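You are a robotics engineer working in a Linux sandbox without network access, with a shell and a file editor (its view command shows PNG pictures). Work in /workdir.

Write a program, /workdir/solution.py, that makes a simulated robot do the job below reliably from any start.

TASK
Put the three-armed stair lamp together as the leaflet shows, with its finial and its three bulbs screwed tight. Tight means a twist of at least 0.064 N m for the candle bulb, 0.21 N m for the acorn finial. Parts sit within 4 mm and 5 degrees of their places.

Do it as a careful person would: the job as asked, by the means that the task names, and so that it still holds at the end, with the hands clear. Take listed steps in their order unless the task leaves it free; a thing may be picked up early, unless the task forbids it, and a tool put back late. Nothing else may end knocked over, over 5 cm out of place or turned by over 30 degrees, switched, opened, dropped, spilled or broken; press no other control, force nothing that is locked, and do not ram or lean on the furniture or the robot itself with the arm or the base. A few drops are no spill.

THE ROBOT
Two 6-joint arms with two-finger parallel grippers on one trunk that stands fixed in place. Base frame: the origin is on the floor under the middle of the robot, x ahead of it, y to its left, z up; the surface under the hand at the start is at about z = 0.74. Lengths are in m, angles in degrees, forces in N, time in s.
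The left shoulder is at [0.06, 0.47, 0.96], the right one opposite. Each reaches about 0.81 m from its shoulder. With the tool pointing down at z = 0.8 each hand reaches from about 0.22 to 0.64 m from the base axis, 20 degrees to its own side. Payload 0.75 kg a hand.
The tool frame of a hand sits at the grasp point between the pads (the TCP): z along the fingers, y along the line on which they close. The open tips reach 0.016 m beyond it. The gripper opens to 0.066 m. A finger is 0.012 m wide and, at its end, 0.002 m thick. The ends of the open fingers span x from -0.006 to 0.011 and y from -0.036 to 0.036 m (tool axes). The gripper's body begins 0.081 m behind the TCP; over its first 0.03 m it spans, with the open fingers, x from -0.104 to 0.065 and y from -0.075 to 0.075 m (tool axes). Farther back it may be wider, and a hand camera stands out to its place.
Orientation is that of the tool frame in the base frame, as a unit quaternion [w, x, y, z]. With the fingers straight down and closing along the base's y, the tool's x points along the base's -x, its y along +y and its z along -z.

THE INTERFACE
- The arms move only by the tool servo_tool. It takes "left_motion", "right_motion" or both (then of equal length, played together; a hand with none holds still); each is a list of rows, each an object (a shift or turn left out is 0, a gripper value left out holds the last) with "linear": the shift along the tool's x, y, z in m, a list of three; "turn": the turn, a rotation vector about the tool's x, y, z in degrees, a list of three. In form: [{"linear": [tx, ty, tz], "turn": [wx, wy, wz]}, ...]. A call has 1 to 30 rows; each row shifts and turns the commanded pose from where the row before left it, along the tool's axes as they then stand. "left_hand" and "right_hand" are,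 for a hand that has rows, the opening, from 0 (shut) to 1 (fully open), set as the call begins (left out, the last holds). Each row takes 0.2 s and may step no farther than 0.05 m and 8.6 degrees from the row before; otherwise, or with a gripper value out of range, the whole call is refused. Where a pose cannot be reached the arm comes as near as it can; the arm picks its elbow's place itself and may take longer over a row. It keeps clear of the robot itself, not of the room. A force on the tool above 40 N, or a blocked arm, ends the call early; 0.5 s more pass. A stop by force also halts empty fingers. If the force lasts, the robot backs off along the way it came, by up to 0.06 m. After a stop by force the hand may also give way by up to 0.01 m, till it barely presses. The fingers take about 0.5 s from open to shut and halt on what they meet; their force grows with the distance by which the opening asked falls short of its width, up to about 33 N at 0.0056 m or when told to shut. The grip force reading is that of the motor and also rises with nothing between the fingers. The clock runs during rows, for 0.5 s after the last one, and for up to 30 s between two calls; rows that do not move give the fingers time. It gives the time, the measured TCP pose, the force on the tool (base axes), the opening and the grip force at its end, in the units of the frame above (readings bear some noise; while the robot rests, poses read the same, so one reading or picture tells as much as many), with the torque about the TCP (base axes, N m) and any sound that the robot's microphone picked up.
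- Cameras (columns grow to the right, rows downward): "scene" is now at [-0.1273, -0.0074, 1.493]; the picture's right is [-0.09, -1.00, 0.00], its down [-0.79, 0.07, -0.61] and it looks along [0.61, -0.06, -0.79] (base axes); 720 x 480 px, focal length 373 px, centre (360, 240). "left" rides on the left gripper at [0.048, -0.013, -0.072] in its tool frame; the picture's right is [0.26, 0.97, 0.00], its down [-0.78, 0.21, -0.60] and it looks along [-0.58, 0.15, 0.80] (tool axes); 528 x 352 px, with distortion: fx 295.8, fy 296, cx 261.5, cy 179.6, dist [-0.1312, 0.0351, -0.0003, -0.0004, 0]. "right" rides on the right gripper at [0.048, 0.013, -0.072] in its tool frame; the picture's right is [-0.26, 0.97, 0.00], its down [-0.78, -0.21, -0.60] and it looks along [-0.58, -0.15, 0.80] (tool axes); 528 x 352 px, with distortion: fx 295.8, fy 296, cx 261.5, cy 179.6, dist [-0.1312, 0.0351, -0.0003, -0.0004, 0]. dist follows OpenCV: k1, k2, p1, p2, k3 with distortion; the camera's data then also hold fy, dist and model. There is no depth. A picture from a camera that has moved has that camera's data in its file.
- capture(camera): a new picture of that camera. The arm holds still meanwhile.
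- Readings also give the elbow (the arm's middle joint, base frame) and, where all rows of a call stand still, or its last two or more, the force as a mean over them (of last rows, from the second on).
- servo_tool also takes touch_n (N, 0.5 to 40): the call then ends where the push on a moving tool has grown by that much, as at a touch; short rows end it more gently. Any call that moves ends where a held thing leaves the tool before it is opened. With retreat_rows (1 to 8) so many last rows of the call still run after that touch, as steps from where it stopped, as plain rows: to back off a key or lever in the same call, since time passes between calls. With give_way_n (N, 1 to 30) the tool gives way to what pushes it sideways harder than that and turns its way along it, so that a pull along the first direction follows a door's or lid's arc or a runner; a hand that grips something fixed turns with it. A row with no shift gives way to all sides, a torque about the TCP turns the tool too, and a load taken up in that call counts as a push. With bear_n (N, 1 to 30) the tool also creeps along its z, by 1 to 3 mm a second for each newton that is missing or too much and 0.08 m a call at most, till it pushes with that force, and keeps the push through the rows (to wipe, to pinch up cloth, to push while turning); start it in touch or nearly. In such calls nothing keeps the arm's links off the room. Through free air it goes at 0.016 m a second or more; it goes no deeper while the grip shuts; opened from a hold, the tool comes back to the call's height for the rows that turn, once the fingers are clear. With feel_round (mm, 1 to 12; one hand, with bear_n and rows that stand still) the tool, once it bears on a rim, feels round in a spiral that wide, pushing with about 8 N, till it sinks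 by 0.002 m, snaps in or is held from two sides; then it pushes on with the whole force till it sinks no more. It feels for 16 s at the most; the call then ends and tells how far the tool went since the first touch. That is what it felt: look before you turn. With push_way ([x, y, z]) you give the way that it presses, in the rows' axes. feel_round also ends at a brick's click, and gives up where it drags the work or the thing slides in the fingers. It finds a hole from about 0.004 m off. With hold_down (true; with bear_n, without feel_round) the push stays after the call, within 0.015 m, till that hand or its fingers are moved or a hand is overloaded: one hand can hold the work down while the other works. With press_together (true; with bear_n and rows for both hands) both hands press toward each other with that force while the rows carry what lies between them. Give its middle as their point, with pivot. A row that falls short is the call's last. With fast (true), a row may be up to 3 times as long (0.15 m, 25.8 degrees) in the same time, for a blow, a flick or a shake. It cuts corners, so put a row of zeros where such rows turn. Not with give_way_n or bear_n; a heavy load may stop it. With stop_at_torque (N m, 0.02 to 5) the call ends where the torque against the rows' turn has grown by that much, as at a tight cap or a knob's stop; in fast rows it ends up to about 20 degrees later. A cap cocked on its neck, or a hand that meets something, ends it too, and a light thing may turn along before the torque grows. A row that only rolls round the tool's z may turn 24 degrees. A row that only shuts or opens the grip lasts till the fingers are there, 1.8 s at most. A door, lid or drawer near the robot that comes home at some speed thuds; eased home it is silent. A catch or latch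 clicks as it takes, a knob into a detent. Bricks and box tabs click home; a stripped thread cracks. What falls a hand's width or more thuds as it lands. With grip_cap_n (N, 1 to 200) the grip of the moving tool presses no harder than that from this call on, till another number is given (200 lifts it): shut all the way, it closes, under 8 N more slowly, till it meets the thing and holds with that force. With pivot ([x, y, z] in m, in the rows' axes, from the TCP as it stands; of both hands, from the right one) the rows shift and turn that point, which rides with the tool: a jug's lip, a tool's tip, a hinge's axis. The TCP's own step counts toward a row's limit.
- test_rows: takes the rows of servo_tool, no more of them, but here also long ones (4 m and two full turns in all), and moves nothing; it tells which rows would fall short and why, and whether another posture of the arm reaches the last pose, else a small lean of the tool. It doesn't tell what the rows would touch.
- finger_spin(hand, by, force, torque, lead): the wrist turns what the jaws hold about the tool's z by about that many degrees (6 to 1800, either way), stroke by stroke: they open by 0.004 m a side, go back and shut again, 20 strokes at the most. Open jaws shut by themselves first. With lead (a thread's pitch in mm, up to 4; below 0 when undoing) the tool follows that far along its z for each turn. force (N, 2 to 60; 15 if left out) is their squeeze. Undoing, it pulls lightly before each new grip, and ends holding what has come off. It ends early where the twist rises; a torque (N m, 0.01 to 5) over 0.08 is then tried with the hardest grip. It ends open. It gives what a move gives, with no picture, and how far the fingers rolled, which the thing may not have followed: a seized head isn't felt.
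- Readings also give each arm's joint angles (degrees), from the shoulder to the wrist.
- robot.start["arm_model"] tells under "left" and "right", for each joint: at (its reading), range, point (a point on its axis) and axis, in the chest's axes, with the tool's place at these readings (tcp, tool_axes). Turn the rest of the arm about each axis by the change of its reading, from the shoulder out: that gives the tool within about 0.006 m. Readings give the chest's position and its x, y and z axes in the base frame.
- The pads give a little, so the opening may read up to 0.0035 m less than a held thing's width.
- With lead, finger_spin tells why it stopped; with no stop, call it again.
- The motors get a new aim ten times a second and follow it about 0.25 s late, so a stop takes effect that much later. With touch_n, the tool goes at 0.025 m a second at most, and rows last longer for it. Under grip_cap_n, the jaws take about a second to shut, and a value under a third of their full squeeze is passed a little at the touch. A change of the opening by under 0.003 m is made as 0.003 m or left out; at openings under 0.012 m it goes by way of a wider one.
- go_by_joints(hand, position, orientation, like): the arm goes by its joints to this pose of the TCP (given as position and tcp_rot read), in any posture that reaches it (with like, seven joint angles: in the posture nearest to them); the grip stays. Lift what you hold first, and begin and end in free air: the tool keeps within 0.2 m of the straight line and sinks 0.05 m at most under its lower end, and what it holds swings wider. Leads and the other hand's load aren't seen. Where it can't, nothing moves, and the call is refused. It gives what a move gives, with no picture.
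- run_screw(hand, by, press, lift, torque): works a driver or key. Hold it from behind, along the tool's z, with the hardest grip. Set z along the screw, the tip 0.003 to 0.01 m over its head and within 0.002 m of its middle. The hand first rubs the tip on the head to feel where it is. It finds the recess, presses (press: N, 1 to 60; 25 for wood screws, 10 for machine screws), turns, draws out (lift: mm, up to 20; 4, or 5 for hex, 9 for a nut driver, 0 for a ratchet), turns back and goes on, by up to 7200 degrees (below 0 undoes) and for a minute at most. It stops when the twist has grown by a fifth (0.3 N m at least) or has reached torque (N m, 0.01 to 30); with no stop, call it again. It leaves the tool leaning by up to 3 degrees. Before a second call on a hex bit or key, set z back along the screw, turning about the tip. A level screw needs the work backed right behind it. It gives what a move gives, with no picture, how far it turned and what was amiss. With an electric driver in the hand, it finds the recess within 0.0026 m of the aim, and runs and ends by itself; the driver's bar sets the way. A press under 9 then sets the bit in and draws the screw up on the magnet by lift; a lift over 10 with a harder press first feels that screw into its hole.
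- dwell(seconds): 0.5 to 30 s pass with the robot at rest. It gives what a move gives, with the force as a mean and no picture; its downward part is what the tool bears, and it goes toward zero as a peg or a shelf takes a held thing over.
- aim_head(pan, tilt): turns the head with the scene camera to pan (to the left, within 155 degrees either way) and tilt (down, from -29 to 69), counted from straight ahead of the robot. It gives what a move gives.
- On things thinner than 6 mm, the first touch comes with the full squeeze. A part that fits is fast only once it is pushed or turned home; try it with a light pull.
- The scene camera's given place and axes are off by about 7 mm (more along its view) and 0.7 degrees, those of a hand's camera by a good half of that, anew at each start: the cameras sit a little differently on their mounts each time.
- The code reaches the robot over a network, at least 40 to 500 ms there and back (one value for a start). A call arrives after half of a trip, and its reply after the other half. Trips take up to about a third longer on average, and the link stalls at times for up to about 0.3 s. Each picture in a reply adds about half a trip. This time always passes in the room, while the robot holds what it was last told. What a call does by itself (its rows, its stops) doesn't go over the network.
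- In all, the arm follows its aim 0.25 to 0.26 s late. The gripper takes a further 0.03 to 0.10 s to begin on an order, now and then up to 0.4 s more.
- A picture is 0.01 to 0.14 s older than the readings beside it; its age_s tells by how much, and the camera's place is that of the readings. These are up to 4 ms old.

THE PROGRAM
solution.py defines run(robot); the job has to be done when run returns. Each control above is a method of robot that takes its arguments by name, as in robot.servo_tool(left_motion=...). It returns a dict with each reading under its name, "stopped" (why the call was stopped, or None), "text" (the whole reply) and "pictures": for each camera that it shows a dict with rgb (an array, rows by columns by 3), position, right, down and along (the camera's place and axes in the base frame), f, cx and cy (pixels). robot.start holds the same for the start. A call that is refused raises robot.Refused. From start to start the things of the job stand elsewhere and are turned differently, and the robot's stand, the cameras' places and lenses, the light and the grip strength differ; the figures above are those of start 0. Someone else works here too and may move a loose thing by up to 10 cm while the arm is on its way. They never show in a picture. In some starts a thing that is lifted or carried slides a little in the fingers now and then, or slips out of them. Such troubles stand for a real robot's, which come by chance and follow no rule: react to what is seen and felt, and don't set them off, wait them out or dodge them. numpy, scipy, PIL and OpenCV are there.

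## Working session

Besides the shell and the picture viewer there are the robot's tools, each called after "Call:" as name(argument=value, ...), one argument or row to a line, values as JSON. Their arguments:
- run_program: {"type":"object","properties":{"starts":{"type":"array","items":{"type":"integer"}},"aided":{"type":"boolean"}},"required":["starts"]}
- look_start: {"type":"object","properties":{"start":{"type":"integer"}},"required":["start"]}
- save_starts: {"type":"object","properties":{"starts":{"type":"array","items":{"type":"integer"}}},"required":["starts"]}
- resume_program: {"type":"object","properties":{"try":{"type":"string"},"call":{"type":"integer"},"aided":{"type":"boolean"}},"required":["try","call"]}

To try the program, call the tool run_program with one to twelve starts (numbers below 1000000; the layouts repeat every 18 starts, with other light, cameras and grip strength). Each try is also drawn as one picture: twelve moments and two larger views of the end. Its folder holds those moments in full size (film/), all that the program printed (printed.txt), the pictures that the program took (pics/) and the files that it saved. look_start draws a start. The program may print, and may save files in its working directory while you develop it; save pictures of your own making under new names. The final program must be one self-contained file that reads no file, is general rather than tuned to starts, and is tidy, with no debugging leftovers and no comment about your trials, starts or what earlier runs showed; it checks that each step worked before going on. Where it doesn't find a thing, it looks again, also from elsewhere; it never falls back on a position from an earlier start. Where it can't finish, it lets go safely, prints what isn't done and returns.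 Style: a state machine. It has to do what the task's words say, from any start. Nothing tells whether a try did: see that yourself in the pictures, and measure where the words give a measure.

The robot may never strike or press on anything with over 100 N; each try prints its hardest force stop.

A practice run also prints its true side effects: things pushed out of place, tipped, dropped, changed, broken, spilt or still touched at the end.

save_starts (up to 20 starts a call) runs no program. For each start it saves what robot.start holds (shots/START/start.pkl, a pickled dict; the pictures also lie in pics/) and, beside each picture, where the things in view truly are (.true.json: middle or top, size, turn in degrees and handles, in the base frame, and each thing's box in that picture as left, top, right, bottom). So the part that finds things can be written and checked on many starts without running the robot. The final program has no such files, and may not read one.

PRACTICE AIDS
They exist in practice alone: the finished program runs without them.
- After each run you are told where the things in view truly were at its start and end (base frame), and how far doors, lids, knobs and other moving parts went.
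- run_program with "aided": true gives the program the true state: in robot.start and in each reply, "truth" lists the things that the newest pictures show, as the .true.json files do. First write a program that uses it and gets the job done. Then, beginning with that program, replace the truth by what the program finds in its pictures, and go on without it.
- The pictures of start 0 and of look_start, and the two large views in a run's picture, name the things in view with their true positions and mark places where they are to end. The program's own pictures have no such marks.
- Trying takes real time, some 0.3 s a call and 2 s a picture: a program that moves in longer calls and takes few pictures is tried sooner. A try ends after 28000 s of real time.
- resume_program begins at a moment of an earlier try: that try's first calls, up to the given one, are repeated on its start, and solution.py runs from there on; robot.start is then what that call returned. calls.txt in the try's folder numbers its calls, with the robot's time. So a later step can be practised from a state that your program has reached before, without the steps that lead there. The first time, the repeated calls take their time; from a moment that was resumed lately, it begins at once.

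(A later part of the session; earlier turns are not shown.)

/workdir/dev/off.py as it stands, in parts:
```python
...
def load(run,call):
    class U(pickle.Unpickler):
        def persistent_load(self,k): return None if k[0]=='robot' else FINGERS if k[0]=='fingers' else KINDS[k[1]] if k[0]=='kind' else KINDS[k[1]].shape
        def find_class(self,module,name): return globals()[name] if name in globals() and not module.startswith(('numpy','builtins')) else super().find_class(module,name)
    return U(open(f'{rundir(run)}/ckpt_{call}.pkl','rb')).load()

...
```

```bash
cd /workdir && cat src/l_job.py exp/main.py exp/x6.py
```

```text
# ---------------------------------------------------------------- the job

class Assembly:
    """The job as a state machine: each state is a method that gives the next state, or None at the end."""

    STEPS = ('arm', 'cover', 'column', 'finial', 'bulb', 'shade')
    HEAD_AIMS = ((0, 50), (15, 55), (-15, 55))
    MOST_SETBACKS, MOST_STATES = 40, 700

    def __init__(self, robot):
        self.world = World(robot)
        self.foot = self.world.all('foot')[0]
        self.parts = [thing for thing in self.world.things if thing.kind.is_part]
        self.thing = self.move = self.grasp = self.setting = self.targets = None
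        self.keep_free, self.sweep_points = [], []
        self.setbacks = self.surveys = 0
        self.reviewed = False

    def run(self, state):
        for _ in range(self.MOST_STATES):
            try:
                say('STATE', state.__name__)
                state = state()
            except Trouble as trouble:
                say('TROUBLE', trouble)
                print(f'Setback: {trouble}.')
                self.setbacks += 1
                state = self.recover if self.setbacks < self.MOST_SETBACKS else None
            if state is None:
                break
        self.finish()

    # -- what is done

    @staticmethod
    def is_set(thing):
        """Whether a part sits in the lamp well enough for the next step."""
        if not thing.in_lamp:
            return False
        off = inv(thing.seat.T) @ thing.T
        if thing.kind.torque and not thing.tight:
            return off[2, 3] < thing.seat.depth + 2 * MM and lean(off) < 20 * DEG
        slack = 11 * MM if thing.kind.name == 'arm' else 3.5 * MM
        return off[2, 3] < slack and norm(off[:2, 3]) < 4.5 * MM and lean(off) < 6 * DEG

    def is_done(self, thing):
        return self.is_set(thing) and (thing.tight or not thing.kind.torque)

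    def goals(self, thing):
        """The free places in the lamp for a part; those far from it come first, while the way there is open."""
        places = [place for place in free_places(self.world, thing) if place.in_lamp]
        apart = [norm(place.T[:2, 3] - thing.T[:2, 3]) for place in places]
        for place, distance in zip(places, apart):
            place.cost = 15 * (max(apart) - distance) * (thing.kind.name != 'arm')
        return places

    def stopovers(self, thing):
        return stopovers(self.world, thing, self.world.obstacles(but=[thing]) + self.keep_free)

    # -- states that look

    def get_ready(self):
        for hand in self.world.hands:
            hand.jump(PARKED)
        self.survey()
        return self.calibrate

    def calibrate(self):
        """Lets each hand's camera see its own fingers and the table, which shows how the arm's readings err."""
        world = self.world
        for hand in world.hands:
            hand.set_opening(FULL_OPENING)
            for x, y, yaw, pitch in ((0.3, 0.3, -0.5, 0), (0.36, 0.16, -0.9, 0.2)):
                world.travel(hand, hand.postures(shift(x, y * hand.side, 1.0) @ tool_facing(yaw * hand.side, pitch))[0])
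                world.find_fingers(hand, world.picture(hand))
                world.look(hand)
            world.park(hand)
        return self.choose_job

    def survey(self):
        """Looks from the head, with the arms out of the way, for all that is missing."""
        world = self.world
        for hand in world.hands:
            world.park(hand)
        pan, tilt = self.HEAD_AIMS[self.surveys % len(self.HEAD_AIMS)]
        world.call('aim_head', pan=pan, tilt=tilt)
        view = world.look()
        if world.table_sides is None:
            world.find_table(view)
        self.surveys += 1
        search = Search(world, view)
        for thing in world.things:
            if not thing.known:
                search.find(thing, 0.45)
        lost = [thing for thing in self.parts if not thing.known]
        if not lost:
            return self.choose_job
        points = [np.array([x, y, TABLE_Z]) for x in (0.3, 0.46, 0.62) for y in np.arange(-0.5, 0.51, 0.2)]
        self.sweep_points = sorted(points, key=lambda point: norm(point - lost[0].middle))
        self.sweep_points[:0] = [(*thing.middle[:2], TABLE_Z) for thing in lost if thing.middle[2] > 0.5]
        return self.sweep

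    def sweep(self):
        """Looks over the table with the hands' cameras, a stretch at a time, for the parts that are still missing."""
        lost = [thing for thing in self.parts if not thing.known]
        if not lost:
            return self.choose_job
        if not self.sweep_points:
            self.world.mirages = []
            self.setbacks += 8
            raise Trouble(f'the {lost[0].kind.name} is nowhere to be seen')
        point = np.array(self.sweep_points.pop(0))
        hand = self.world.go_and_see(point)
        if hand:
            search = Search(self.world, self.world.look(hand))
            for thing in lost:
                search.find(thing, 0.55, point, 0.2)
        return self.sweep

    def inspect(self):
        """Makes sure from close by that a thing is there, and how it lies."""
        world, thing = self.world, self.thing
        where = thing.middle
        for attempt in range(2):
            hand = world.go_and_see(where, [thing], vary=attempt + thing.troubles)
            if hand is None:
                break
            thing.known = thing.seat is not None or not thing.kind.is_part
            view = world.look(hand, [thing])
            thing.known = bool(view.outcome.get(thing))
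            if thing.known or any(Search(world, view).find(thing, 0.55, where, radius) for radius in (0.08, 0.2)):
                thing.checked = norm(thing.middle - where) < 0.05
                find_seat(world, thing)
                return self.choose_job
        thing.known, thing.seat = False, None
        world.mirages.append((thing.kind.name, where))
        return self.survey

    # -- states that decide

    def choose_job(self):
        world = self.world
        if not all(thing.known for thing in self.parts):
            return self.survey
        doubtful = [thing for thing in world.known() if thing.doubtful]
        if doubtful:
            self.thing = min(doubtful, key=lambda thing: min(norm(thing.middle - h.T[:3, 3]) for h in world.hands))
            return self.inspect
        self.keep_free = []
        if not any(thing.in_lamp for thing in self.parts):
            site = Site(world)
            say('site', site.place.T[:2, 3] / MM, 'cost', site.cost, site.reached, [t.kind.name for t in site.in_the_way])
            self.keep_free = site.keep_free
            if site.in_the_way:
                return self.pick(site.in_the_way, self.stopovers)
            if not site.reached:
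                return self.pick([self.foot], lambda foot: [site.place])
        for name in self.STEPS:
            undone = [thing for thing in world.all(name) if not self.is_done(thing)]
            for self.thing in filter(self.is_set, undone):
                return self.screw
            if undone:
                return self.pick(undone, self.goals)
        return None if self.reviewed else self.review

    def pick(self, things, goals_of):
        """Chooses the easiest of these things and the first move toward its goals."""
        plans = [(*first_move(self.world, thing, goals_of(thing), self.keep_free), thing) for thing in things]
        cost, self.move, self.thing = min(plans, key=lambda plan: plan[0] + 3 * plan[2].troubles)
        if not np.isfinite(cost):
            self.thing.checked = False
            raise Trouble(f'there is no way to move the {self.thing.kind.name}')
        return self.take

    def review(self):
        """Has the outer parts of the finished lamp looked at once more."""
        self.reviewed = True
        for thing in self.world.all('shade') + self.world.all('finial'):
            thing.checked = False
        return self.choose_job

    # -- states that act

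    def take(self):
        self.grasp = Grasp(self.world, self.thing, self.move.source, self.move.grasp)
        self.grasp.approach()
        self.grasp.close()
        self.targets = [self.move.target.place]
        if self.thing is self.foot:
            return self.slide_foot
        self.grasp.lift()
        return self.set_down

    def slide_foot(self):
        self.grasp.drag(self.targets[0])
        self.grasp.release()
        return self.choose_job

    def set_down(self):
        self.setting = Setting(self.grasp, self.targets)
        self.setting.arrive()
        self.setting.enter()
        self.setting.lower()
        return self.let_go

    def let_go(self):
        self.grasp.release(self.setting.place.parent)
        if self.setting.place.in_lamp and not self.is_set(self.thing):
            raise Trouble(f'the {self.thing.kind.name} does not sit in its place')
        self.world.look()
        return self.choose_job

    def screw(self):
        self.grasp = Screwing(self.world, self.thing)
        self.grasp.approach()
        self.grasp.tighten()
        return self.choose_job

    # -- states that mend

    def recover(self):
        """Gets the hands into free air; a thing that is still held is put down where it can be taken anew."""
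        self.world.call('dwell', seconds=0.5)
        if self.thing:
            self.thing.troubles += 1
        grasp = self.grasp
        if grasp and grasp.hand.load:
            if grasp.holds() and grasp.thing is not self.foot:
                return self.put_aside
            grasp.give_up()
        if grasp and not grasp.over:
            grasp.withdraw()
        return self.choose_job

    def put_aside(self):
        grasp = self.grasp
        grasp.rescues += 1
        grasp.rise()
        if grasp.rescues > 1:
            self.targets = self.stopovers(grasp.thing) + [grasp.source]
        return self.set_down

    def finish(self):
        """Leaves nothing in the hands, takes them away, and tells what is not done."""
        for hand in self.world.hands:
            for step in (self.grasp.abandon if hand.load else None, lambda: self.world.park(hand)):
                try:
                    step and step()
                except Trouble as trouble:
                    print(f'Setback: {trouble}.')
        undone = [thing.kind.name for thing in self.parts if thing is not self.foot and not self.is_done(thing)]
        print('Not done: ' + ', '.join(undone) + '.' if undone else 'The lamp is together.')


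def run(robot):
    job = Assembly(robot)
    job.run(job.get_ready)


_choose = Assembly.choose_job


def choose_job(self):
    if not any(t.doubtful or not t.known for t in self.parts):
        checkpoint(self, self.world)
    return _choose(self)


Assembly.choose_job = choose_job
Assembly.MOST_SETBACKS = 8


def main(robot):
    job = restore(robot) if RESUME else Assembly(robot)
    job.run(job.choose_job if RESUME else job.get_ready)


def run(robot):
    dev_run(robot, main)


Assembly.MOST_SETBACKS = 4


def corner(self, tx, ty):
    depth, sx = self.place.depth, (1 if ty < 0 else -1)
    self.place.peg = BLOCK_CORNER.copy()
    if sx < 0:
        self.place.peg[0] = -80.3 * MM
    inside = np.array([3.0 * sx, -3.0]) * MM
    self.tilt = np.array([tx, ty, 0]) * DEG
    self.hover(depth + 3 * MM, inside, 1.5 * MM)
    self.press(depth - 4.5 * MM, inside)
    self.press(depth - 5 * MM, -0.8 * inside)
    self.watch(1)
    now = self.tilt[:2] / DEG
    keys = np.array([(-5, -2.4 * sx, 2.4, *now), (-7, -1.5 * sx, 1.5, *(0.25 * now)), (-10, 0, 0, 0, 0)])
    poses = []
    for row in np.vstack([np.linspace(keys[0], keys[1], 7)[1:], np.linspace(keys[1], keys[2], 5)[1:]]):
        self.tilt = np.r_[row[3:], 0] * DEG
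        poses.append(self.tool(depth + row[0] * MM, row[1:3] * MM))
    self.hand.follow(poses, False)
    self.watch(1)


def straight(self):
    self.tilt = np.zeros(3)
    self.hover(self.place.depth + 2 * MM)
    self.press(self.place.depth - 4 * MM)
    self.watch(1)
    if self.height > self.place.depth - 3 * MM:
        self.wiggle(self.place.depth - 3 * MM, self.place.depth - 6 * MM, 2 * MM, 3)
        self.watch(1)


def feel(self):
    self.tilt = np.zeros(3)
    self.hover(self.place.depth + 2 * MM)
    way = (self.hand.T[:3, :3].T @ -UP).tolist()
    r = self.world.call('servo_tool', **{self.hand.name + '_motion': [STILL] * 3}, bear_n=8, feel_round=4, push_way=way)
    say('FEEL', r['stopped'], [l for l in r['text'].split('\n') if not l.startswith(('left_', 'right_', 'chest', 'head'))])
    self.hand.slack, self.hand.aim = np.zeros(6), self.hand.q - self.hand.sag
    self.watch(1)


def trials(self):
    s = self.setting = Setting(self.grasp, self.targets)
    if not (s.place.in_lamp and on_block(inv(s.thing.local))):
        s.arrive(); s.enter(); s.lower()
        return self.let_go
    s.arrive()
    first = not any(t.in_lamp for t in self.parts)
    ways = [('c99', lambda: corner(s, -9, -9)), ('str', lambda: straight(s)), ('c64', lambda: corner(s, -6, -4)), ('feel', lambda: feel(s)),
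            ('out', lambda: corner(s, -6, 5)), ('c77', lambda: corner(s, -7, -7))] + [('c77', lambda: corner(s, -7, -7))] * 3
    for k, (name, way) in enumerate(ways):
        try:
            way()
        except Trouble as t:
            say('TR', t)
            if not self.grasp.holds(): raise
        ok = s.height < s.place.depth - 4 * MM
        say('TRIAL', name, ok, s.height / MM, 'in hand', untwist(self.grasp.relation @ s.thing.local) / ([DEG] * 3 + [MM] * 3))
        if ok and k >= 5:
            break
        s.hand.relax()
        s.tilt = np.zeros(3)
        s.hand.glide(s.tool(s.place.depth + 12 * MM), 4 * MM, free=False)
        s.hand.jump(s.hand.posture_near(s.tool(s.place.depth + 16 * MM), s.hand.q))
        s.place.peg = BLOCK_CORNER.copy()
        s.watch(1)
    s.press(HALF_IN - 3 * MM)
    s.watch(1)
    s.wiggle(s.height - 2 * MM, HALF_IN - 4 * MM, 1 * MM, 1.5)
    s.watch(1)
    self.grasp.release(s.place.parent)
    g, hand, thing = self.grasp, s.hand, s.thing
    if thing.seat:
        hand.set_opening(0, 5)
        tip = np.array([7, 0, 16]) * MM
        R = (thing.seat.T @ g.relation)[:3, :3]
        top = lambda h: apply(thing.seat.T, (-89 * MM, 0, -29.9 * MM + h))
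        h = (inv(thing.seat.T) @ thing.T @ shift(*BLOCK_CORNER))[2, 3] - BLOCK_CORNER[2]
        hand.settle(pose(R, top(h + 6 * MM)) @ shift(*-tip), tip, 1.5 * MM, 3)
        for goal in (h - 6 * MM, -4 * MM, -10 * MM):
            hand.slide_to(tip, top(goal), 2.5 * MM, False)
            say('PUSH', goal / MM, (apply(hand.T, tip) - top(0)) / MM, force(hand), hand.effort)
        hand.slide_to(tip, top(25 * MM), 8 * MM, False)
        hand.set_opening(40 * MM)
        thing.loosen(2, (1, 1, 6), thing.level_frame)
        g.see()
        say('PUSHED', (inv(thing.seat.T) @ thing.T)[:3, 3] / MM, lean(thing.T) / DEG, truth_near(thing))
    if sum(t.in_lamp for t in self.parts) >= 2:
        return None
    return self.choose_job


Assembly.set_down = trials


def main(robot):
    job = Assembly(robot)
    job.run(job.get_ready)


def run(robot):
    dev_run(robot, main)
```

```bash
cd /workdir && cat src/e_view.py && cat dev/aid.py dev/rec.py dev/sub.py dev/off.py dev/resume.sh dev/lg.py
```

```text
# ---------------------------------------------------------------- pictures

# Colours against that of the table: material, share, then mean and spread of log(r/g), log(b/g) and log(g).
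PALETTE = [(GREEN, 3.0, (0, 0, -0.1), (0.04, 0.06, 0.4)),
           (BRASS, 1.0, (0.42, -0.85, -0.3), (0.15, 0.35, 0.6)),
           (BRASS, 0.1, (0.15, -0.3, 0.4), (0.08, 0.2, 0.15)),
           (WOOD, 0.5, (0.42, -0.35, -0.2), (0.08, 0.12, 0.4)),
           (WHITE, 1.0, (0.12, 0.1, 0.25), (0.05, 0.08, 0.3)),
           (BROWN, 0.6, (0.78, -0.55, -1.5), (0.17, 0.4, 0.45)),
           (BLACK, 1.0, (0.1, 0.15, -1.3), (0.07, 0.1, 0.45))]


def table_colour(rgb):
    """Median colour of the green table top, or None where too little of it shows."""
    v = cv2.blur(rgb, (5, 5))[::4, ::4].reshape(-1, 3) + 1.0
    a, b = np.log(v[:, 0] / v[:, 1]), np.log(v[:, 2] / v[:, 1])
    green = (v[:, 1] > 60) & (v[:, 1] < 235) & (a < 0.01) & (a > -0.4) & (b < 0.05) & (b > -0.4) & (a + b < -0.14)
    return np.median(v[green], 0) if green.mean() > 0.02 else None


def material_shares(colour):
    """For each pixel and material, how well the colour speaks for it, from 0 to 1."""
    r, g, b = cv2.split(colour + np.float32(0.03))
    features = np.log(r / g), np.log(b / g), np.log(g)
    share = np.zeros(g.shape + (7,), np.float32)
    for material, weight, mean, spread in PALETTE:
        miss = sum(((f - m) / s) ** 2 for f, m, s in zip(features, mean, spread))
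        share[..., material] += weight / float(np.prod(spread)) * np.exp(-0.5 * miss)
    share /= share.sum(2, keepdims=True) + 1e-3
    share[..., STEEL] = 1 - share[..., GREEN] - 0.5 * share[..., BRASS]
    share[..., [BRASS, WOOD]] += 0.4 * share[..., [WOOD, BRASS]]
    share[..., BRASS] += 0.4 * share[..., BROWN]
    return share


class View:
    """One picture with its camera: lens, pose T in the base frame, and what each pixel is made of."""

    def __init__(self, picture, T, table):
        self.rgb = np.ascontiguousarray(picture['rgb'])
        self.height, self.width = self.rgb.shape[:2]
        self.focal = np.array([picture['f'], picture.get('fy', picture['f'])])
        self.middle = np.array([picture['cx'], picture['cy']]) - 0.5
        self.dist = np.array(picture.get('dist', np.zeros(5)), float)
        self.T = T
        colour = cv2.GaussianBlur(self.rgb.astype(np.float32), (0, 0), 0.7) / np.float32(table)
        r, g, b = cv2.split(colour)
        self.signal = cv2.merge([(r + g + b) / 3, 2.0 * (r - g), 1.2 * (g - b)])
        self.share = material_shares(colour)
        self.robot_depth = np.full((self.height, self.width), 9, np.float32)

    def project(self, points):
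        """Pixels of points given in the camera's frame."""
        xy = points[..., :2] / np.maximum(points[..., 2:], 0.005)
        k1, k2, p1, p2, _ = self.dist
        x, y = xy[..., 0], xy[..., 1]
        r2 = np.minimum(x * x + y * y, 2.5)
        bend = 1 + r2 * (k1 + k2 * r2)
        return self.middle + self.focal * np.stack([x * bend + 2 * p1 * x * y + p2 * (r2 + 2 * x * x),
                                                    y * bend + 2 * p2 * x * y + p1 * (r2 + 2 * y * y)], -1)

    def pixels(self, points):
        return self.project(apply(inv(self.T), points))

    def rays(self, pixels):
        """Directions in the base frame through these pixels."""
        seen = (np.asarray(pixels, float) - self.middle) / self.focal
        xy = seen
        for _ in range(6):
            r2 = np.sum(xy * xy, -1, keepdims=True)
            xy = seen / (1 + r2 * (self.dist[0] + self.dist[1] * r2))
        return unit(np.concatenate([xy, np.ones_like(xy[..., :1])], -1) @ self.T[:3, :3].T)

    def on_level(self, pixels, z):
        """Where the rays through these pixels meet the level plane at height z."""
        rays = self.rays(pixels)
        return self.T[:3, 3] + rays * ((z - self.T[2, 3]) / np.minimum(rays[..., 2:], -1e-3))

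    def covered_by(self, points, grow):
        """The pixels of a convex piece given by its corners in the base frame, and its least depth."""
        points = apply(inv(self.T), points)
        points = points[points[:, 2] > 0.004]
        covered = np.zeros((self.height, self.width), np.uint8)
        if len(points) >= 3:
            outline = cv2.convexHull(np.clip(np.rint(self.project(points)), -9999, 9999).astype(np.int32))
            cv2.fillConvexPoly(covered, outline, 1)
            cv2.polylines(covered, [outline], True, 1, 1 + 2 * grow)
        return covered > 0, np.float32(points[:, 2].min(initial=9))

    def hide_behind(self, points, grow):
        """Notes a convex piece of the robot."""
        covered, depth = self.covered_by(points, grow)
        np.minimum(self.robot_depth, depth, out=self.robot_depth, where=covered)

    def cells(self, pixels):
        return (np.clip(np.rint(pixels[..., 1]), 0, self.height - 1).astype(int),
                np.clip(np.rint(pixels[..., 0]), 0, self.width - 1).astype(int))

    def clear(self, pixels, depth=8.0, margin=2):
        """Whether points at these pixels and depths lie in the picture and not behind the robot."""
        inside = np.all((pixels >= margin) & (pixels < (self.width - margin, self.height - margin)), -1)
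        return inside & (self.robot_depth[self.cells(pixels)] > depth)

    def share_at(self, pixels, material):
        return self.share[(*self.cells(pixels), material)]


# ---------------------------------------------------------------- fitting shapes to pictures

class Contour:
    """The edges of a shape that a view should show, and where the picture has them."""

    def __init__(self, view, shape, T, others=(), spacing=3.0):
        self.view, self.shape = view, shape
        local = inv(view.T) @ T
        eye = inv(local)[:3, 3]
        a = np.sum(shape.face_a * (eye - shape.point), 1)
        b = np.sum(shape.face_b * (eye - shape.point), 1)
        rim = (a * b < 0) & shape.convex
        index = np.flatnonzero(rim | (shape.sharp & (a > 0) & (b > 0)))
        points = apply(local, shape.point[index])
        pixels = view.project(points)
        keep = view.clear(pixels, points[:, 2], 3) & (points[:, 2] > 0.02)
        index, pixels = index[keep], pixels[keep]
        outward = unit(shape.face_a[index] + shape.face_b[index])
        lifted = shape.point[index] + 0.3 * MM * outward
        keep = ~shape.blocks(lifted, eye)
        for other, place in others:
            into = inv(place) @ T
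            keep[keep] = ~other.blocks(apply(into, lifted[keep]), apply(into, eye), 2.5 * MM)
        spacing = np.clip(0.2 * view.focal[0] * shape.radius / norm(eye - shape.centre), 1.5, spacing)
        cells = (pixels[keep] // spacing).astype(int) @ [1, 1000]
        chosen = np.flatnonzero(keep)[np.unique(cells, return_index=True)[1]]
        self.index = index[chosen]
        self.point, self.rim, self.material = shape.point[self.index], rim[self.index], shape.material[self.index]
        self.depth = apply(local, self.point)[:, 2]
        pixels = pixels[chosen]
        run = unit(view.project(apply(local, self.point + 0.1 * MM * shape.tangent[self.index])) - pixels)
        out = view.project(apply(local, self.point + 0.1 * MM * outward[chosen])) - pixels
        self.normal = run[:, ::-1] * [1, -1]
        self.normal *= np.where(np.sum(self.normal * out, 1) < 0, -1, 1)[:, None]
        self.found = pixels
        self.weight = np.zeros(len(pixels))

    def __len__(self):
        return len(self.point)

    def search(self, T, reach):
        """Looks across each edge, up to reach pixels either way, for the likeliest change of colour."""
        view = self.view
        pixels = view.pixels(apply(T, self.point))
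        offsets = np.arange(-int(np.ceil(reach)) - 2, int(np.ceil(reach)) + 3)
        line = pixels[:, None] + offsets[:, None] * self.normal[:, None]
        signal = cv2.remap(view.signal, line.astype(np.float32), None, cv2.INTER_LINEAR, None, cv2.BORDER_REPLICATE)
        change = np.linalg.norm(signal[:, 2:] - signal[:, :-2], axis=2)
        before, here, after = change[:, :-2], change[:, 1:-1], change[:, 2:]
        peak = (here >= before) & (here > after)
        at = offsets[2:-2] + 0.5 * (after - before) / np.maximum(2 * here - before - after, 1e-6) * peak
        contrast = here / (0.25 + signal[:, 2:-2, 0])
        own = view.share_at(line, self.material[:, None])
        inner, outer = np.maximum(own[:, :-4], own[:, 1:-3]), own[:, 4:]
        likely = np.where(self.rim[:, None], (0.15 + 0.85 * inner) * (1 - 0.5 * outer),
                          0.1 + 0.5 * np.minimum(inner, outer))
        quality = peak * likely * contrast ** 2 / (contrast ** 2 + 0.1 ** 2)
        quality *= view.clear(line[:, 2:-2], self.depth[:, None])
        best = np.argmax(quality * np.exp(-0.5 * (at / (0.7 * reach)) ** 2), 1)
        rows = np.arange(len(self))
        self.found = pixels + (at[rows, best] * peak[rows, best])[:, None] * self.normal
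        self.weight = quality[rows, best]

    def misses(self, T):
        return np.sum((self.view.pixels(apply(T, self.point)) - self.found) * self.normal, 1)

    def flow(self, T):
        """How each edge's pixel moves as the shape takes a small step in its own frame: (n, 2, 6)."""
        here = self.view.pixels(apply(T, self.point))
        by_shift = np.stack([self.view.pixels(apply(T, self.point + 1e-5 * e)) - here for e in np.eye(3)], 2) / 1e-5
        return np.concatenate([np.cross(self.point[:, None], by_shift), by_shift], 2)

    def slopes(self, T):
        return np.einsum('ni,nik->nk', self.normal, self.flow(T))

    def doubt(self, T, spread):
        """How many pixels the edges may be off, for a pose of this covariance."""
        slopes = self.slopes(T)
        return float(np.sqrt(np.percentile(np.sum(slopes @ spread * slopes, 1), 85)))

    def support(self, T):
        """Share of the expected edges that the picture bears out, from 0 to 1."""
        allowed = np.hypot(1.2, self.shape.roughness * self.view.focal[0] / np.median(self.depth))
        self.search(T, min(2 * allowed, 8))
        met = np.minimum(self.weight / np.where(self.rim, 0.4, 0.3), 1) * np.exp(-0.5 * (self.misses(T) / allowed) ** 2)
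        worth = np.where(self.rim, 1.0, 0.4)
        return float(met @ worth / worth.sum())

    def outline_score(self, T, steps_tried, width):
        """For each small step of the pose: how much more of the shape's colour lies inside its rim than outside."""
        rim = np.flatnonzero(self.rim & (self.material != STEEL))
        rim = rim[::1 + len(rim) // 120]
        pixels = self.view.pixels(apply(T, self.point[rim])) + np.einsum('nik,sk->sni', self.flow(T)[rim], steps_tried)
        inside, outside = (self.view.share_at(pixels + way * self.normal[rim], self.material[rim])
                           for way in (-width, width))
        return np.sum((inside * (1 - 0.7 * outside)) * self.view.clear(pixels, self.depth[rim]), 1) / max(len(rim), 1)


class Fit:
    """The pose near a guess at which a shape's edges best meet those of a picture.

    The guess has the covariance spread, in the shape's frame. The picture alone says: rows @ step = values.
    """

    LEAST_EDGES = 12

    def __init__(self, view, shape, guess, spread, others, is_round=False, begin=None):
        self.view, self.shape, self.guess, self.is_round = view, shape, guess, is_round
        self.step = np.zeros(6) if begin is None else begin
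        self.support, self.edges, self.surprise = 0.0, 0, 0.0
        firmness = np.linalg.inv(spread + 1e-12 * np.eye(6))
        reach = None
        for _ in range(3):
            self.contour = Contour(view, shape, self.T, others)
            if len(self.contour) < self.LEAST_EDGES:
                return
            reach = reach or np.clip(2.5 * self.contour.doubt(self.T, spread), 3, 8)
            before = view.pixels(apply(self.T, self.contour.point))
            for _ in range(3):
                self.contour.search(self.T, reach)
                for _ in range(2):
                    H, g = self.normal_equations(max(0.7, reach / 4))
                    self.step = self.step - np.linalg.solve(H + firmness, g + firmness @ self.step)
                reach = max(2.5, 0.7 * reach)
            if np.abs(view.pixels(apply(self.T, self.contour.point)) - before).max() < 1.5:
                break
        self.support, self.edges = self.contour.support(self.T), len(self.contour)
        self.surprise = float(self.step @ firmness @ self.step)
        H, g = self.normal_equations(0.7)
        strength, axes = np.linalg.eigh(H)
        useful = strength > 1.0
        self.rows = np.sqrt(strength[useful])[:, None] * axes.T[useful]
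        self.values = self.rows @ self.step - axes.T[useful] @ g / np.sqrt(strength[useful])

    @property
    def T(self):
        return self.guess @ twist(self.step)

    def normal_equations(self, scale):
        misses, slopes = self.contour.misses(self.T), self.contour.slopes(self.T)
        if self.is_round:
            slopes[:, 2] = 0
        weight = self.contour.weight / (1 + (misses / scale) ** 2) / scale ** 2
        return slopes.T @ (slopes * weight[:, None]), slopes.T @ (weight * misses)

    def noise(self):
        """Covariance of the values: pixel noise, and the part of the error that no number of edges takes away."""
        seen = apply(self.T, self.contour.point)
        middle = seen.mean(0)
        size = np.sqrt(2 * np.mean(np.sum((seen - middle) ** 2, 1)))
        distance = norm(middle - self.view.T[:3, 3])
        blur = self.shape.roughness + 0.25 * distance / self.view.focal[0]
        frame = along(middle - self.view.T[:3, 3], middle)
        spread = self.rows @ adjoint(inv(self.T) @ frame) * (blur * np.array([1.5 / size, 1.5 / size, 0.7 / size,
                                                                              1, 1, distance / size]))
        return np.eye(len(self.rows)) + spread @ spread.T


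def pocket_turn(view, T):
    """By what angle the pockets of a foot at pose T seem turned, and how far that outdoes all other angles."""
    across, outward = np.linspace(-7, 7, 6), np.linspace(14, 27.5, 6)
    border = ([(12.7, y, 1, 0) for y in across] + [(x, 8 * way, 0, -way) for x in outward for way in (1, -1)]
              + [(x, 4.8 * way, 0, -way) for x in (30.5, 33, 35.5) for way in (1, -1)])
    x, y, dx, dy = np.transpose(border)
    turns = np.arange(-60, 60) * DEG
    frames = T @ rz(turns)[:, None] @ np.array(SLOTS)
    sides = [view.pixels(apply(frames, np.c_[x + k * dx, y + k * dy, HUB_TOP + 0 * x] * MM)) for k in (1.5, -1.5)]
    inside, outside = (view.signal[(*view.cells(pixels), 0)] for pixels in sides)
    darker = (outside - inside) / (outside + inside + 0.1)
    seen = view.clear(sides[0], norm(T[:3, 3] - view.T[:3, 3]))
    score = np.sum(seen * np.minimum(np.maximum(darker, -0.4 * darker), 0.2), (1, 2)) / (seen.sum((1, 2)) + 20)
    best = np.argmax(score)
    return turns[best], score[best] - score[np.abs(wrap(3 * (turns - turns[best]))) > 36 * DEG].max()


def best_fit(view, shape, guess, spread, others, is_round, rng):
    """A Fit that, where the guess is vague, first tries many poses by colour."""
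    contour = Contour(view, shape, guess, others)
    if len(contour) < Fit.LEAST_EDGES:
        return None
    doubt = contour.doubt(guess, spread)
    beginnings = [np.zeros(6)]
    if doubt > 2.5:
        root = np.linalg.cholesky(spread + 1e-12 * np.eye(6))
        flow = contour.flow(guess)[::1 + len(contour) // 20]
        draws = 1.2 * rng.standard_normal((int(min(4000, 100 * doubt)), 6))
        score = contour.outline_score(guess, draws @ root.T, np.clip(doubt / 3, 2, 4)) - 0.004 * np.sum(draws ** 2, 1)
        for _ in range(3):
            best = draws[np.argmax(score)]
            score[np.linalg.norm(flow @ root @ (draws - best).T, axis=1).mean(0) < 5] = -1
            for size in (min(0.5, 4 / doubt), min(0.3, 2 / doubt)):
                near = np.vstack([best, best + size * rng.standard_normal((200, 6))])
                best = near[np.argmax(contour.outline_score(guess, near @ root.T, 2) - 0.004 * np.sum(near ** 2, 1))]
            beginnings.append(root @ best)
    fits = [Fit(view, shape, guess, spread, others, is_round, begin) for begin in beginnings]
    return max(fits, key=lambda fit: fit.support * min(1, fit.edges / len(contour) + 0.2) - 0.004 * fit.surprise)


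# ---- development aids
NAMES = {'lamp foot': 'foot', 'lamp arm': 'arm', 'fluted shade': 'shade', 'hub cover': 'cover', 'turned column': 'column',
         'candle bulb': 'bulb', 'acorn finial': 'finial', 'bulb holder': 'bulb holder', 'arm holder': 'arm holder',
         'leaflet': 'leaflet'}
NOTES = []


def say(*words):
    NOTES.append(('say', len(REC.calls), ' '.join(str(np.round(w, 2)) if isinstance(w, (float, np.ndarray)) else str(w) for w in words)))


def note_fit(self, view, thing, fit):
    if fit is not None:
        J = thing.against(view.camera)
        c = adjoint(inv(thing.level_frame) @ thing.T)
        NOTES.append(('fit', len(REC.calls), self.things.index(thing), thing.kind.name, fit.support, fit.edges, c @ fit.step,
                      np.sqrt(np.diag(c @ J @ self.belief.P @ J.T @ c.T)), inv(view.T) @ fit.T))


_look = World.look


def _look_noted(self, hand=None, first=()):
    view = _look(self, hand, first)
    NOTES.append(('look', len(REC.calls), hand.name if hand else 'scene', view.T.copy(),
                  [(i, t.kind.name, t.T.copy(), view.outcome.get(t, '-')) for i, t in enumerate(self.things) if t.known],
                  [(h.T.copy(), h.opening, h.offset.value.copy()) for h in self.hands]))
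    return view


World.look = _look_noted


def dev_run(robot, main):
    global REC
    import traceback
    np.set_printoptions(precision=2, suppress=True, linewidth=200)
    REC = Recorder(robot)
    try:
        main(REC)
    except Exception:
        say(traceback.format_exc())
        print(traceback.format_exc().splitlines()[-1][:200])
    finally:
        REC.save(notes=NOTES)


def _fake_module():
    import sys, types
    m = types.ModuleType(__name__); m.__dict__.update(globals()); sys.modules[__name__] = m


def checkpoint(obj, w):
    import pickle, io
    _fake_module()
    names = {id(w.robot): ('robot', ''), id(w.open_fingers): ('fingers', '')}
    for k, kind in w.kinds.items():
        names[id(kind)], names[id(kind.shape)] = ('kind', k), ('shape', k)
    class P(pickle.Pickler):
        def persistent_id(self, o): return names.get(id(o))
    with open(f'ckpt_{len(REC.calls) + RESUMED_AT}.pkl', 'wb') as f:
        P(f).dump(obj)


RESUMED_AT, RESUME = 0, None


def restore(robot):
    import pickle, io, base64, zlib
    _fake_module()
    kinds, fingers = catalogue(), Shape(finger_solids())
    class U(pickle.Unpickler):
        def persistent_load(self, k):
            return robot if k[0] == 'robot' else fingers if k[0] == 'fingers' else kinds[k[1]] if k[0] == 'kind' else kinds[k[1]].shape
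        def find_class(self, module, name):
            return globals()[name] if name in globals() and not module.startswith(('numpy', 'builtins')) else super().find_class(module, name)
    return U(io.BytesIO(zlib.decompress(base64.b64decode(RESUME)))).load()


def truth_near(thing):
    t = next((c[2]['truth'] for c in REC.calls[::-1] if c[0] == 'capture' and 'truth' in c[2]), [])
    return [(x['centre'], x['yaw'], x['tilt'], x['foot_top_z']) for x in t if NAMES.get(x['name']) == thing.kind.name and norm(x['centre'] - thing.middle) < .04]


def force(hand):
    return next(np.array(c[2][hand.name + '_contact_force']) for c in REC.calls[::-1] if c[0] != 'capture')


def _setting_say(self, what):
    say(' ', what, np.r_[self.off, self.height] / MM, 'virtual', (self.place.T[:3, :3].T @ (apply(self.hand.frames(self.hand.rest)[-1], self.peg) - self.spot(0))) / MM,
        'tilt', log(self.spin.T @ (inv(self.place.T) @ self.thing.T)[:3, :3]) / DEG, 'F', force(self.hand), 'e', round(self.hand.effort, 1))


Setting.say = _setting_say


# ---- development recorder
import pickle as _pickle


class Recorder:
    def __init__(self, robot):
        self._robot, self.start, self.Refused, self.calls = robot, robot.start, robot.Refused, []

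    def __getattr__(self, name):
        def call(**kw):
            try:
                reply = getattr(self._robot, name)(**kw)
            except self.Refused as error:
                self.calls.append((name, kw, str(error)))
                raise
            kept = dict(reply)
            if kept.get('pictures'):
                kept['pictures'] = {c: {**p, 'rgb': None} for c, p in kept['pictures'].items()}
            self.calls.append((name, kw, kept))
            return reply
        return call

    def save(self, **more):
        _pickle.dump(dict(start=self.start, calls=self.calls, **more), open('log.pkl', 'wb'))
def sub(path, old, new):
    s=open('/workdir/'+path).read(); assert s.count(old)==1, (path, old, s.count(old)); open('/workdir/'+path,'w').write(s.replace(old,new))
def cut(path, start, end, new):
    s=open('/workdir/'+path).read(); assert s.count(start)==1, (path, start, s.count(start)); i=s.index(start); j=s.index(end,i+1) if end else len(s)
    open('/workdir/'+path,'w').write(s[:i]+new+s[j:])
# exec this: offline access to the sources and to checkpoints.  job=load('016_start39',170)
import glob,pickle,io,sys,types,time
exec(''.join(open(f).read() for f in sorted(glob.glob('/workdir/src/*.py'))))
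np.set_printoptions(precision=2,suppress=True,linewidth=200)
def say(*a): print(*[np.round(w,2) if isinstance(w,(float,np.ndarray)) else w for w in a])
def note_fit(*a): pass
def truth_near(*a): return ''
Setting.say=lambda *a: None
KINDS=catalogue(); FINGERS=Shape(finger_solids())
def rundir(run): return glob.glob(f'/workdir/runs/*{run}')[-1]
def log_of(run): return pickle.load(open(rundir(run)+'/log.pkl','rb'))
def load(run,call):
    class U(pickle.Unpickler):
        def persistent_load(self,k): return None if k[0]=='robot' else FINGERS if k[0]=='fingers' else KINDS[k[1]] if k[0]=='kind' else KINDS[k[1]].shape
        def find_class(self,module,name): return globals()[name] if name in globals() and not module.startswith(('numpy','builtins')) else super().find_class(module,name)
    return U(open(f'{rundir(run)}/ckpt_{call}.pkl','rb')).load()

NAMES = {'lamp foot': 'foot', 'lamp arm': 'arm', 'fluted shade': 'shade', 'hub cover': 'cover', 'turned column': 'column',
         'candle bulb': 'bulb', 'acorn finial': 'finial', 'bulb holder': 'bulb holder', 'arm holder': 'arm holder',
         'leaflet': 'leaflet'}
#!/bin/bash
# resume.sh RUN CALL : append that checkpoint to the dev solution.py
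python3 - "$1" "$2" <<'P'
import sys,glob,base64,zlib
d=glob.glob(f'/workdir/runs/*{sys.argv[1]}')[-1]
b=base64.b64encode(zlib.compress(open(f'{d}/ckpt_{sys.argv[2]}.pkl','rb').read())).decode()
open('/workdir/solution.py','a').write(f'\nRESUMED_AT, RESUME = {sys.argv[2]}, "{b}"\n')
P
# lg.py RUN [from [to]] [-f] [-c]: prints notes ; -f fits too ; -c calls too
import sys,pickle,glob,numpy as np
np.set_printoptions(precision=2,suppress=True,linewidth=220)
a=[x for x in sys.argv[1:] if not x.startswith('-')]
d=glob.glob(f'/workdir/runs/*{a[0]}')[-1]; L=pickle.load(open(d+'/log.pkl','rb'))
lo=int(a[1]) if len(a)>1 else 0; hi=int(a[2]) if len(a)>2 else 10**6
out=[]
S=np.array([np.pi/180]*3+[1e-3]*3)
for n in L['notes']:
    if not lo<=n[1]<=hi: continue
    if n[0]=='say': out.append((n[1],1,f'{n[1]} {n[2]}'))
    elif n[0]=='fit' and '-f' in sys.argv: out.append((n[1],1,f'{n[1]}   fit {n[3]}#{n[2]} s{n[4]:.2f} n{n[5]} {np.round(n[6]/S,1)} sig {np.round(n[7]/S,1)}'))
if '-c' in sys.argv:
    for i,(name,kw,r) in enumerate(L['calls']):
        if not lo<=i+1<=hi: continue
        if isinstance(r,str): s='REFUSED '+r
        elif name=='capture': s=kw['camera']
        else:
            h=kw.get('hand') or ('left' if 'left_motion' in kw else 'right')
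            rows=kw.get(h+'_motion',[])
            s=f"{h} rows{len(rows)} {({k:v for k,v in kw.items() if 'motion' not in k and k not in('hand','position','orientation','like')})} t{r['time']:.0f} p{np.array(r[h+'_position'])*1e3} F{np.array(r[h+'_contact_force'])} M{np.array(r[h+'_moment'])} w{r[h+'_grip_width']*1e3:.1f} g{r[h+'_finger_force']:.0f} {r['stopped'] or ''}"
            if name not in('servo_tool','go_by_joints','dwell','aim_head') or 'sound' in r['text'] or '-t' in sys.argv: s+=' | '+r['text'].split('\n')[0][:400]
        out.append((i+1,0,f'{i+1} > {name} {s}'))
for o in sorted(out,key=lambda o:o[:2]): print(o[2])
```

```bash
cd /workdir && ls runs | tail -20 && cat tmp/lay.py && python3 tmp/lay.py 0 1 2 3 4 5 6 7 8 9 10 11 12 13 14 15 16 17 | cut -c1-420 | head -60; df -h /workdir | tail -1
```

```text
012_start33
013_start26
013_start29
013_start30
014_start19
014_start26
014_start30
014_start33
015_start22
015_start31
015_start34
015_start36
016_start36
016_start38
016_start39
016_start41
017_start36
017_start38
017_start39
017_start41
import json,sys
for n in map(int,sys.argv[1:]):
    t=json.load(open(f'shots/{n}/pics/000_scene.true.json')); t=t['things'] if isinstance(t,dict) else t
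    print(n,'; '.join(f"{x['name'].split()[-1] if 'holder' not in x['name'] else x['name']}({x['centre'][0]*100:.0f},{x['centre'][1]*100:.0f}{'' if x['tilt']<10 else ',t%d'%x['tilt']})" for x in t))
0 foot(49,5); arm(45,46); shade(61,-27); arm(49,29); shade(71,-38); arm(61,32); shade(45,-44); cover(33,24); column(29,38); bulb(35,3,t86); bulb(33,-12,t86); bulb(33,-27,t86); finial(32,-21,t90); bulb holder(44,-25); arm holder(49,29); leaflet(70,3)
1 foot(42,1); arm(49,49); shade(32,-25); arm(61,32); shade(42,-48); arm(34,34); shade(65,-29); cover(33,21); column(38,46); bulb(34,-35,t86); bulb(51,-18,t86); bulb(32,-13,t86); finial(54,5,t90); bulb holder(44,-25); arm holder(46,30); leaflet(70,3)
2 foot(50,7); arm(50,44); shade(32,-11); arm(51,30); shade(52,-21); arm(32,21); shade(58,-11); cover(34,41); column(36,51); bulb(36,-3,t86); bulb(30,-24,t86); bulb(30,8,t86); finial(58,-31,t90); bulb holder(44,-15); arm holder(49,28); leaflet(69,16)
3 foot(48,-6); arm(53,47); shade(59,-44); arm(50,31); shade(32,-21); arm(50,23); shade(47,-44); cover(39,11); column(36,35); bulb(33,-8,t86); bulb(61,-32,t86); bulb(33,-36,t86); finial(62,-24,t90); bulb holder(44,-25); arm holder(49,31)
4 foot(50,12); arm(53,59); shade(53,-3); arm(52,43); shade(33,-23); arm(39,54); shade(60,-13); cover(33,31); column(43,26); bulb(37,-1,t86); bulb(36,-10,t86); bulb(46,-32,t86); finial(53,-17,t90); bulb holder(44,-15); arm holder(47,42)
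5 foot(51,11); arm(34,50); shade(55,-23); arm(49,50); shade(34,-34); arm(36,28); shade(66,-25); cover(32,15); column(39,37); bulb(35,-24,t86); bulb(41,-2,t86); bulb(55,-36,t86); finial(32,-10,t90); bulb holder(44,-20); arm holder(49,35); leaflet(70,11)
6 foot(49,-0); arm(42,46,t57); shade(58,-20); arm(58,42); shade(34,-21); arm(51,22); shade(48,-45); cover(36,25); column(31,39); bulb(32,-36,t86); bulb(53,-32,t86); bulb(33,-4,t86); finial(33,10,t90); arm holder(51,30); bulb holder(44,-25); leaflet(69,13)
7 foot(52,15); arm(63,54); shade(57,-5); arm(41,30); shade(56,-31); arm(47,57); shade(40,-15); cover(38,15); column(40,42); bulb(41,-7,t86); bulb(43,2,t86); bulb(36,2,t86); finial(49,2,t90); bulb holder(49,-15); arm holder(54,40)
8 foot(44,14); arm(54,52,t67); shade(30,-30); arm(46,43); shade(43,-36); arm(45,35); shade(58,-21); cover(29,31); column(31,50); bulb(48,-21,t86); bulb(41,-28,t86); bulb(27,5,t86); finial(31,-17,t90); bulb holder(39,-15); leaflet(65,13); arm holder(45,43)
9 foot(50,7); arm(44,50); shade(53,-13); arm(47,34); shade(42,-42); arm(45,26); shade(69,-34); cover(33,2); column(61,38); bulb(63,-23,t86); bulb(38,-9,t86); bulb(52,-33,t86); finial(31,-21,t90); bulb holder(44,-25); arm holder(46,34)
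10 foot(51,0); arm(61,45); shade(64,-41); arm(55,28); shade(60,-16); arm(38,46); shade(72,-27); cover(40,16); column(59,14); bulb(48,-38,t86); bulb(60,-32,t86); bulb(41,-25,t86); finial(39,3,t90); bulb holder(49,-25); arm holder(51,34)
11 foot(41,9); arm(50,47,t47); shade(36,-8); arm(51,32); shade(55,-22); arm(50,24); shade(35,-42); cover(35,27); column(29,9); bulb(48,-2,t86); bulb(46,-7,t86); bulb(74,-26,t86); finial(36,-20,t90); bulb holder(44,-25); arm holder(50,32)
12 foot(41,8); arm(43,54); shade(26,-12); arm(44,37); shade(58,-22); arm(54,48); shade(29,-27); cover(29,35); column(28,25); bulb(51,-36,t86); bulb(26,-0,t86); bulb(49,-23,t86); finial(35,-36,t90); bulb holder(39,-20); leaflet(64,8); arm holder(43,37)
13 foot(49,11); arm(56,50); shade(34,3); arm(35,28); shade(33,-26); arm(52,28); shade(56,-6); cover(31,14); column(35,42); bulb(46,-4,t86); bulb(34,-7,t86); bulb(34,-16,t86); finial(46,-39,t90); bulb holder(44,-20); arm holder(50,39); leaflet(70,8)
14 foot(48,-0); arm(52,42); shade(52,-15); arm(51,29); shade(52,-31); arm(52,20,t64); shade(35,-18); cover(35,25); column(33,43); bulb(72,-29,t86); bulb(32,6,t86); bulb(33,-33,t86); finial(58,-23,t90); arm holder(51,29); bulb holder(44,-25); leaflet(70,2)
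15 foot(45,7); arm(32,45); shade(31,-9); arm(45,34); shade(27,-31); arm(45,17,t90); shade(62,-35); cover(27,20); column(46,57); bulb(45,-5,t86); bulb(58,-20,t86); bulb(41,-37,t86); finial(38,-5,t90); arm holder(44,34); leaflet(65,8); bulb holder(39,-20)
16 foot(47,2); arm(49,46); shade(35,-12); arm(53,26); shade(58,-27); arm(36,44); shade(38,-40); cover(34,26); column(30,10); bulb(65,-39,t86); bulb(55,-16,t86); bulb(31,-28,t86); finial(33,0,t90); bulb holder(44,-25); arm holder(49,30)
17 foot(38,-10); arm(49,42); shade(51,-13); arm(49,4); shade(71,-31); arm(48,19); shade(56,-33); cover(33,7); column(33,16); bulb(33,-30,t86); bulb(60,-43,t86); bulb(37,-41,t86); finial(32,-21,t90); bulb holder(44,-30); arm holder(48,27); leaflet(68,2)
/dev/vda        252G  2.5G   79G   4% /
```

View /workdir/start0/pics/000_scene.png

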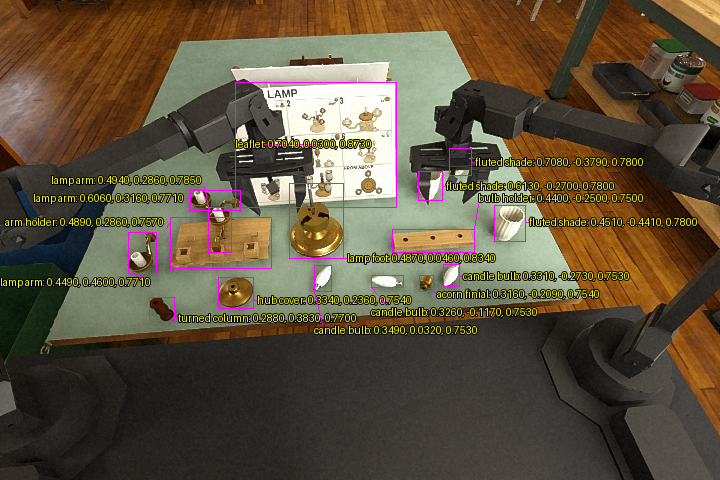

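```bash
cd /workdir && python3 - <<'P'
import json,numpy as np
for n in range(18):
    t=json.load(open(f'shots/{n}/pics/000_scene.true.json')); t=t['things'] if isinstance(t,dict) else t
    h=[x for x in t if x['name']=='arm holder'][0]
    print(n,'holder',np.round(h['centre'],3),round(h['yaw']),' | '.join(f"{np.round(np.array(x['centre'])*1e3).astype(int)} yaw{x['yaw']:.0f} tilt{x['tilt']:.1f}" for x in t if x['name']=='lamp arm'))
P
python3 dev/lg.py 017_start41 55 95
```

```text
0 holder [0.489 0.286 0.757] -89 [449 460 771] yaw-177 tilt0.0 | [494 286 785] yaw1 tilt3.0 | [606 316 771] yaw85 tilt0.0
1 holder [0.462 0.297 0.757] -89 [490 486 771] yaw-86 tilt0.0 | [608 325 771] yaw-104 tilt0.0 | [342 342 771] yaw-9 tilt0.0
2 holder [0.486 0.285 0.757] -84 [497 438 771] yaw-147 tilt0.0 | [506 298 779] yaw-13 tilt0.0 | [321 212 771] yaw-109 tilt0.0
3 holder [0.494 0.308 0.757] -93 [534 471 771] yaw132 tilt0.0 | [500 308 785] yaw-3 tilt3.0 | [495 228 785] yaw-3 tilt3.0
4 holder [0.47  0.416 0.757] -94 [532 587 771] yaw-83 tilt0.0 | [523 428 779] yaw-98 tilt0.0 | [390 543 771] yaw48 tilt0.0
5 holder [0.489 0.35  0.757] -90 [343 500 771] yaw-71 tilt0.0 | [493 500 771] yaw180 tilt0.0 | [359 277 771] yaw90 tilt0.0
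6 holder [0.506 0.295 0.757] -88 [416 457 759] yaw-101 tilt57.0 | [585 418 771] yaw168 tilt0.0 | [514 215 785] yaw2 tilt3.0
7 holder [0.538 0.396 0.757] -91 [630 538 771] yaw-162 tilt0.0 | [412 298 771] yaw23 tilt0.0 | [473 570 771] yaw-31 tilt0.0
8 holder [0.451 0.432 0.757] -96 [537 522 763] yaw-33 tilt67.0 | [457 431 785] yaw-6 tilt3.0 | [449 352 785] yaw-6 tilt3.0
9 holder [0.465 0.34  0.757] -106 [444 505 771] yaw42 tilt0.0 | [470 339 785] yaw-16 tilt3.0 | [448 262 785] yaw-16 tilt3.0
10 holder [0.511 0.338 0.757] -90 [613 447 771] yaw81 tilt0.0 | [548 281 779] yaw-3 tilt0.0 | [379 460 771] yaw-2 tilt0.0
11 holder [0.501 0.318 0.757] -91 [495 467 763] yaw-72 tilt47.0 | [507 318 785] yaw-1 tilt3.0 | [505 238 785] yaw-1 tilt3.0
12 holder [0.431 0.369 0.757] -96 [428 544 771] yaw-140 tilt0.0 | [437 368 785] yaw-6 tilt3.0 | [538 481 771] yaw-85 tilt0.0
13 holder [0.503 0.386 0.757] -83 [561 499 779] yaw-92 tilt0.0 | [352 285 771] yaw-129 tilt0.0 | [521 279 779] yaw4 tilt1.0
14 holder [0.509 0.291 0.757] -93 [522 422 771] yaw166 tilt0.0 | [514 291 785] yaw-3 tilt3.0 | [519 201 765] yaw133 tilt64.0
15 holder [0.444 0.342 0.757] -90 [316 454 771] yaw-10 tilt0.0 | [450 342 785] yaw0 tilt3.0 | [453 170 759] yaw174 tilt90.0
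16 holder [0.489 0.3   0.757] -90 [487 461 771] yaw104 tilt0.0 | [533 263 779] yaw64 tilt0.0 | [363 443 771] yaw21 tilt0.0
17 holder [0.477 0.268 0.757] -91 [493 416 771] yaw-13 tilt0.0 | [490  43 771] yaw-171 tilt0.0 | [481 188 785] yaw-1 tilt3.0
57 find arm 9 0.78 [489.73 500.54 769.66]
57 STATE choose_job
57 site [350.  70.] cost 14.49 False ['arm', 'cover', 'bulb']
57 STATE take
57 take arm 7 left pitch 0.0 yaw 180.0 cost 0.03 [ 29.19  16.35 124.22  -1.77  37.07 -57.54]
63 settled [-0.04  0.09 -0.07  0.26  0.75 -0.79]
64 grip 20.5 21.2
66 in hand [ 0.8   0.7  -0.63 -0.17 -0.21 -0.42] sag [-0.17  1.04  0.6   0.11  0.01 -0.  ]
66 STATE trials
66 put arm on arm holder [526.81 270.02 814.98] cost 0.25 [  23.41   41.14   75.59    0.02   62.58 -153.31]
69   seen [ 1.38  0.83 39.95] virtual [-1.57  1.41 39.97] tilt [ 0.61 -0.03  0.25] F [-4.1  1.1 -0.5] e 0.7
71   seen [ 4.67 -3.63 15.48] virtual [ 3.62 -3.63 15.55] tilt [-9.12 -8.81 -0.45] F [ 4.3 -2.5 -2.5] e 0.5
73   hover [ 3.62 -2.88  9.3 ] virtual [ 3.14 -2.86  9.47] tilt [-9.38 -9.33 -0.33] F [ 2.7 -0.9 -1.5] e 0.3
74   pressed [ 5.35 -3.89  4.07] virtual [ 3.13 -3.22  1.01] tilt [ -9.65 -10.26  -0.09] F [ 1.5 -1.   1. ] e 0.4
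75   pressed [-1.44  1.1   2.17] virtual [-2.29  2.23  0.51] tilt [-9.39 -9.13 -0.18] F [ 4.2 -2.1 -3. ] e 0.5
76   seen [-0.71  1.76  2.23] virtual [-1.83  3.08  0.63] tilt [-9.2  -8.81 -0.41] F [ 4.2 -2.1 -3. ] e 0.5
78   seen [ 1.46  0.55 -1.93] virtual [ 0.78 -0.58 -4.45] tilt [ 0.26 -3.35  0.35] F [-3.6  2.4 -1.4] e 0.9
79   seen [ 1.37  0.49 -1.89] virtual [ 0.71 -0.61 -4.42] tilt [ 0.07 -3.23  0.28] F [-3.6  2.4 -1.4] e 0.9
79 STATE let_go
83 released False [-1.11  2.38  4.72] 0.52 []
84 STATE choose_job
84 STATE inspect
87 find arm 7 0.55 [512.47 311.01 766.57]
87 find arm 7 0.63 [518.21 315.87 756.86]
87 STATE choose_job
87 STATE inspect
89 find arm 7 0.7 [511.18 309.96 766.93]
89 STATE choose_job
89 site [350.  70.] cost 11.97 False ['cover', 'bulb']
89 STATE take
89 take cover 10 right pitch 30.0 yaw 60.0 cost 0.31 [67.28 59.16 53.9  -3.25 37.07 13.7 ]
```

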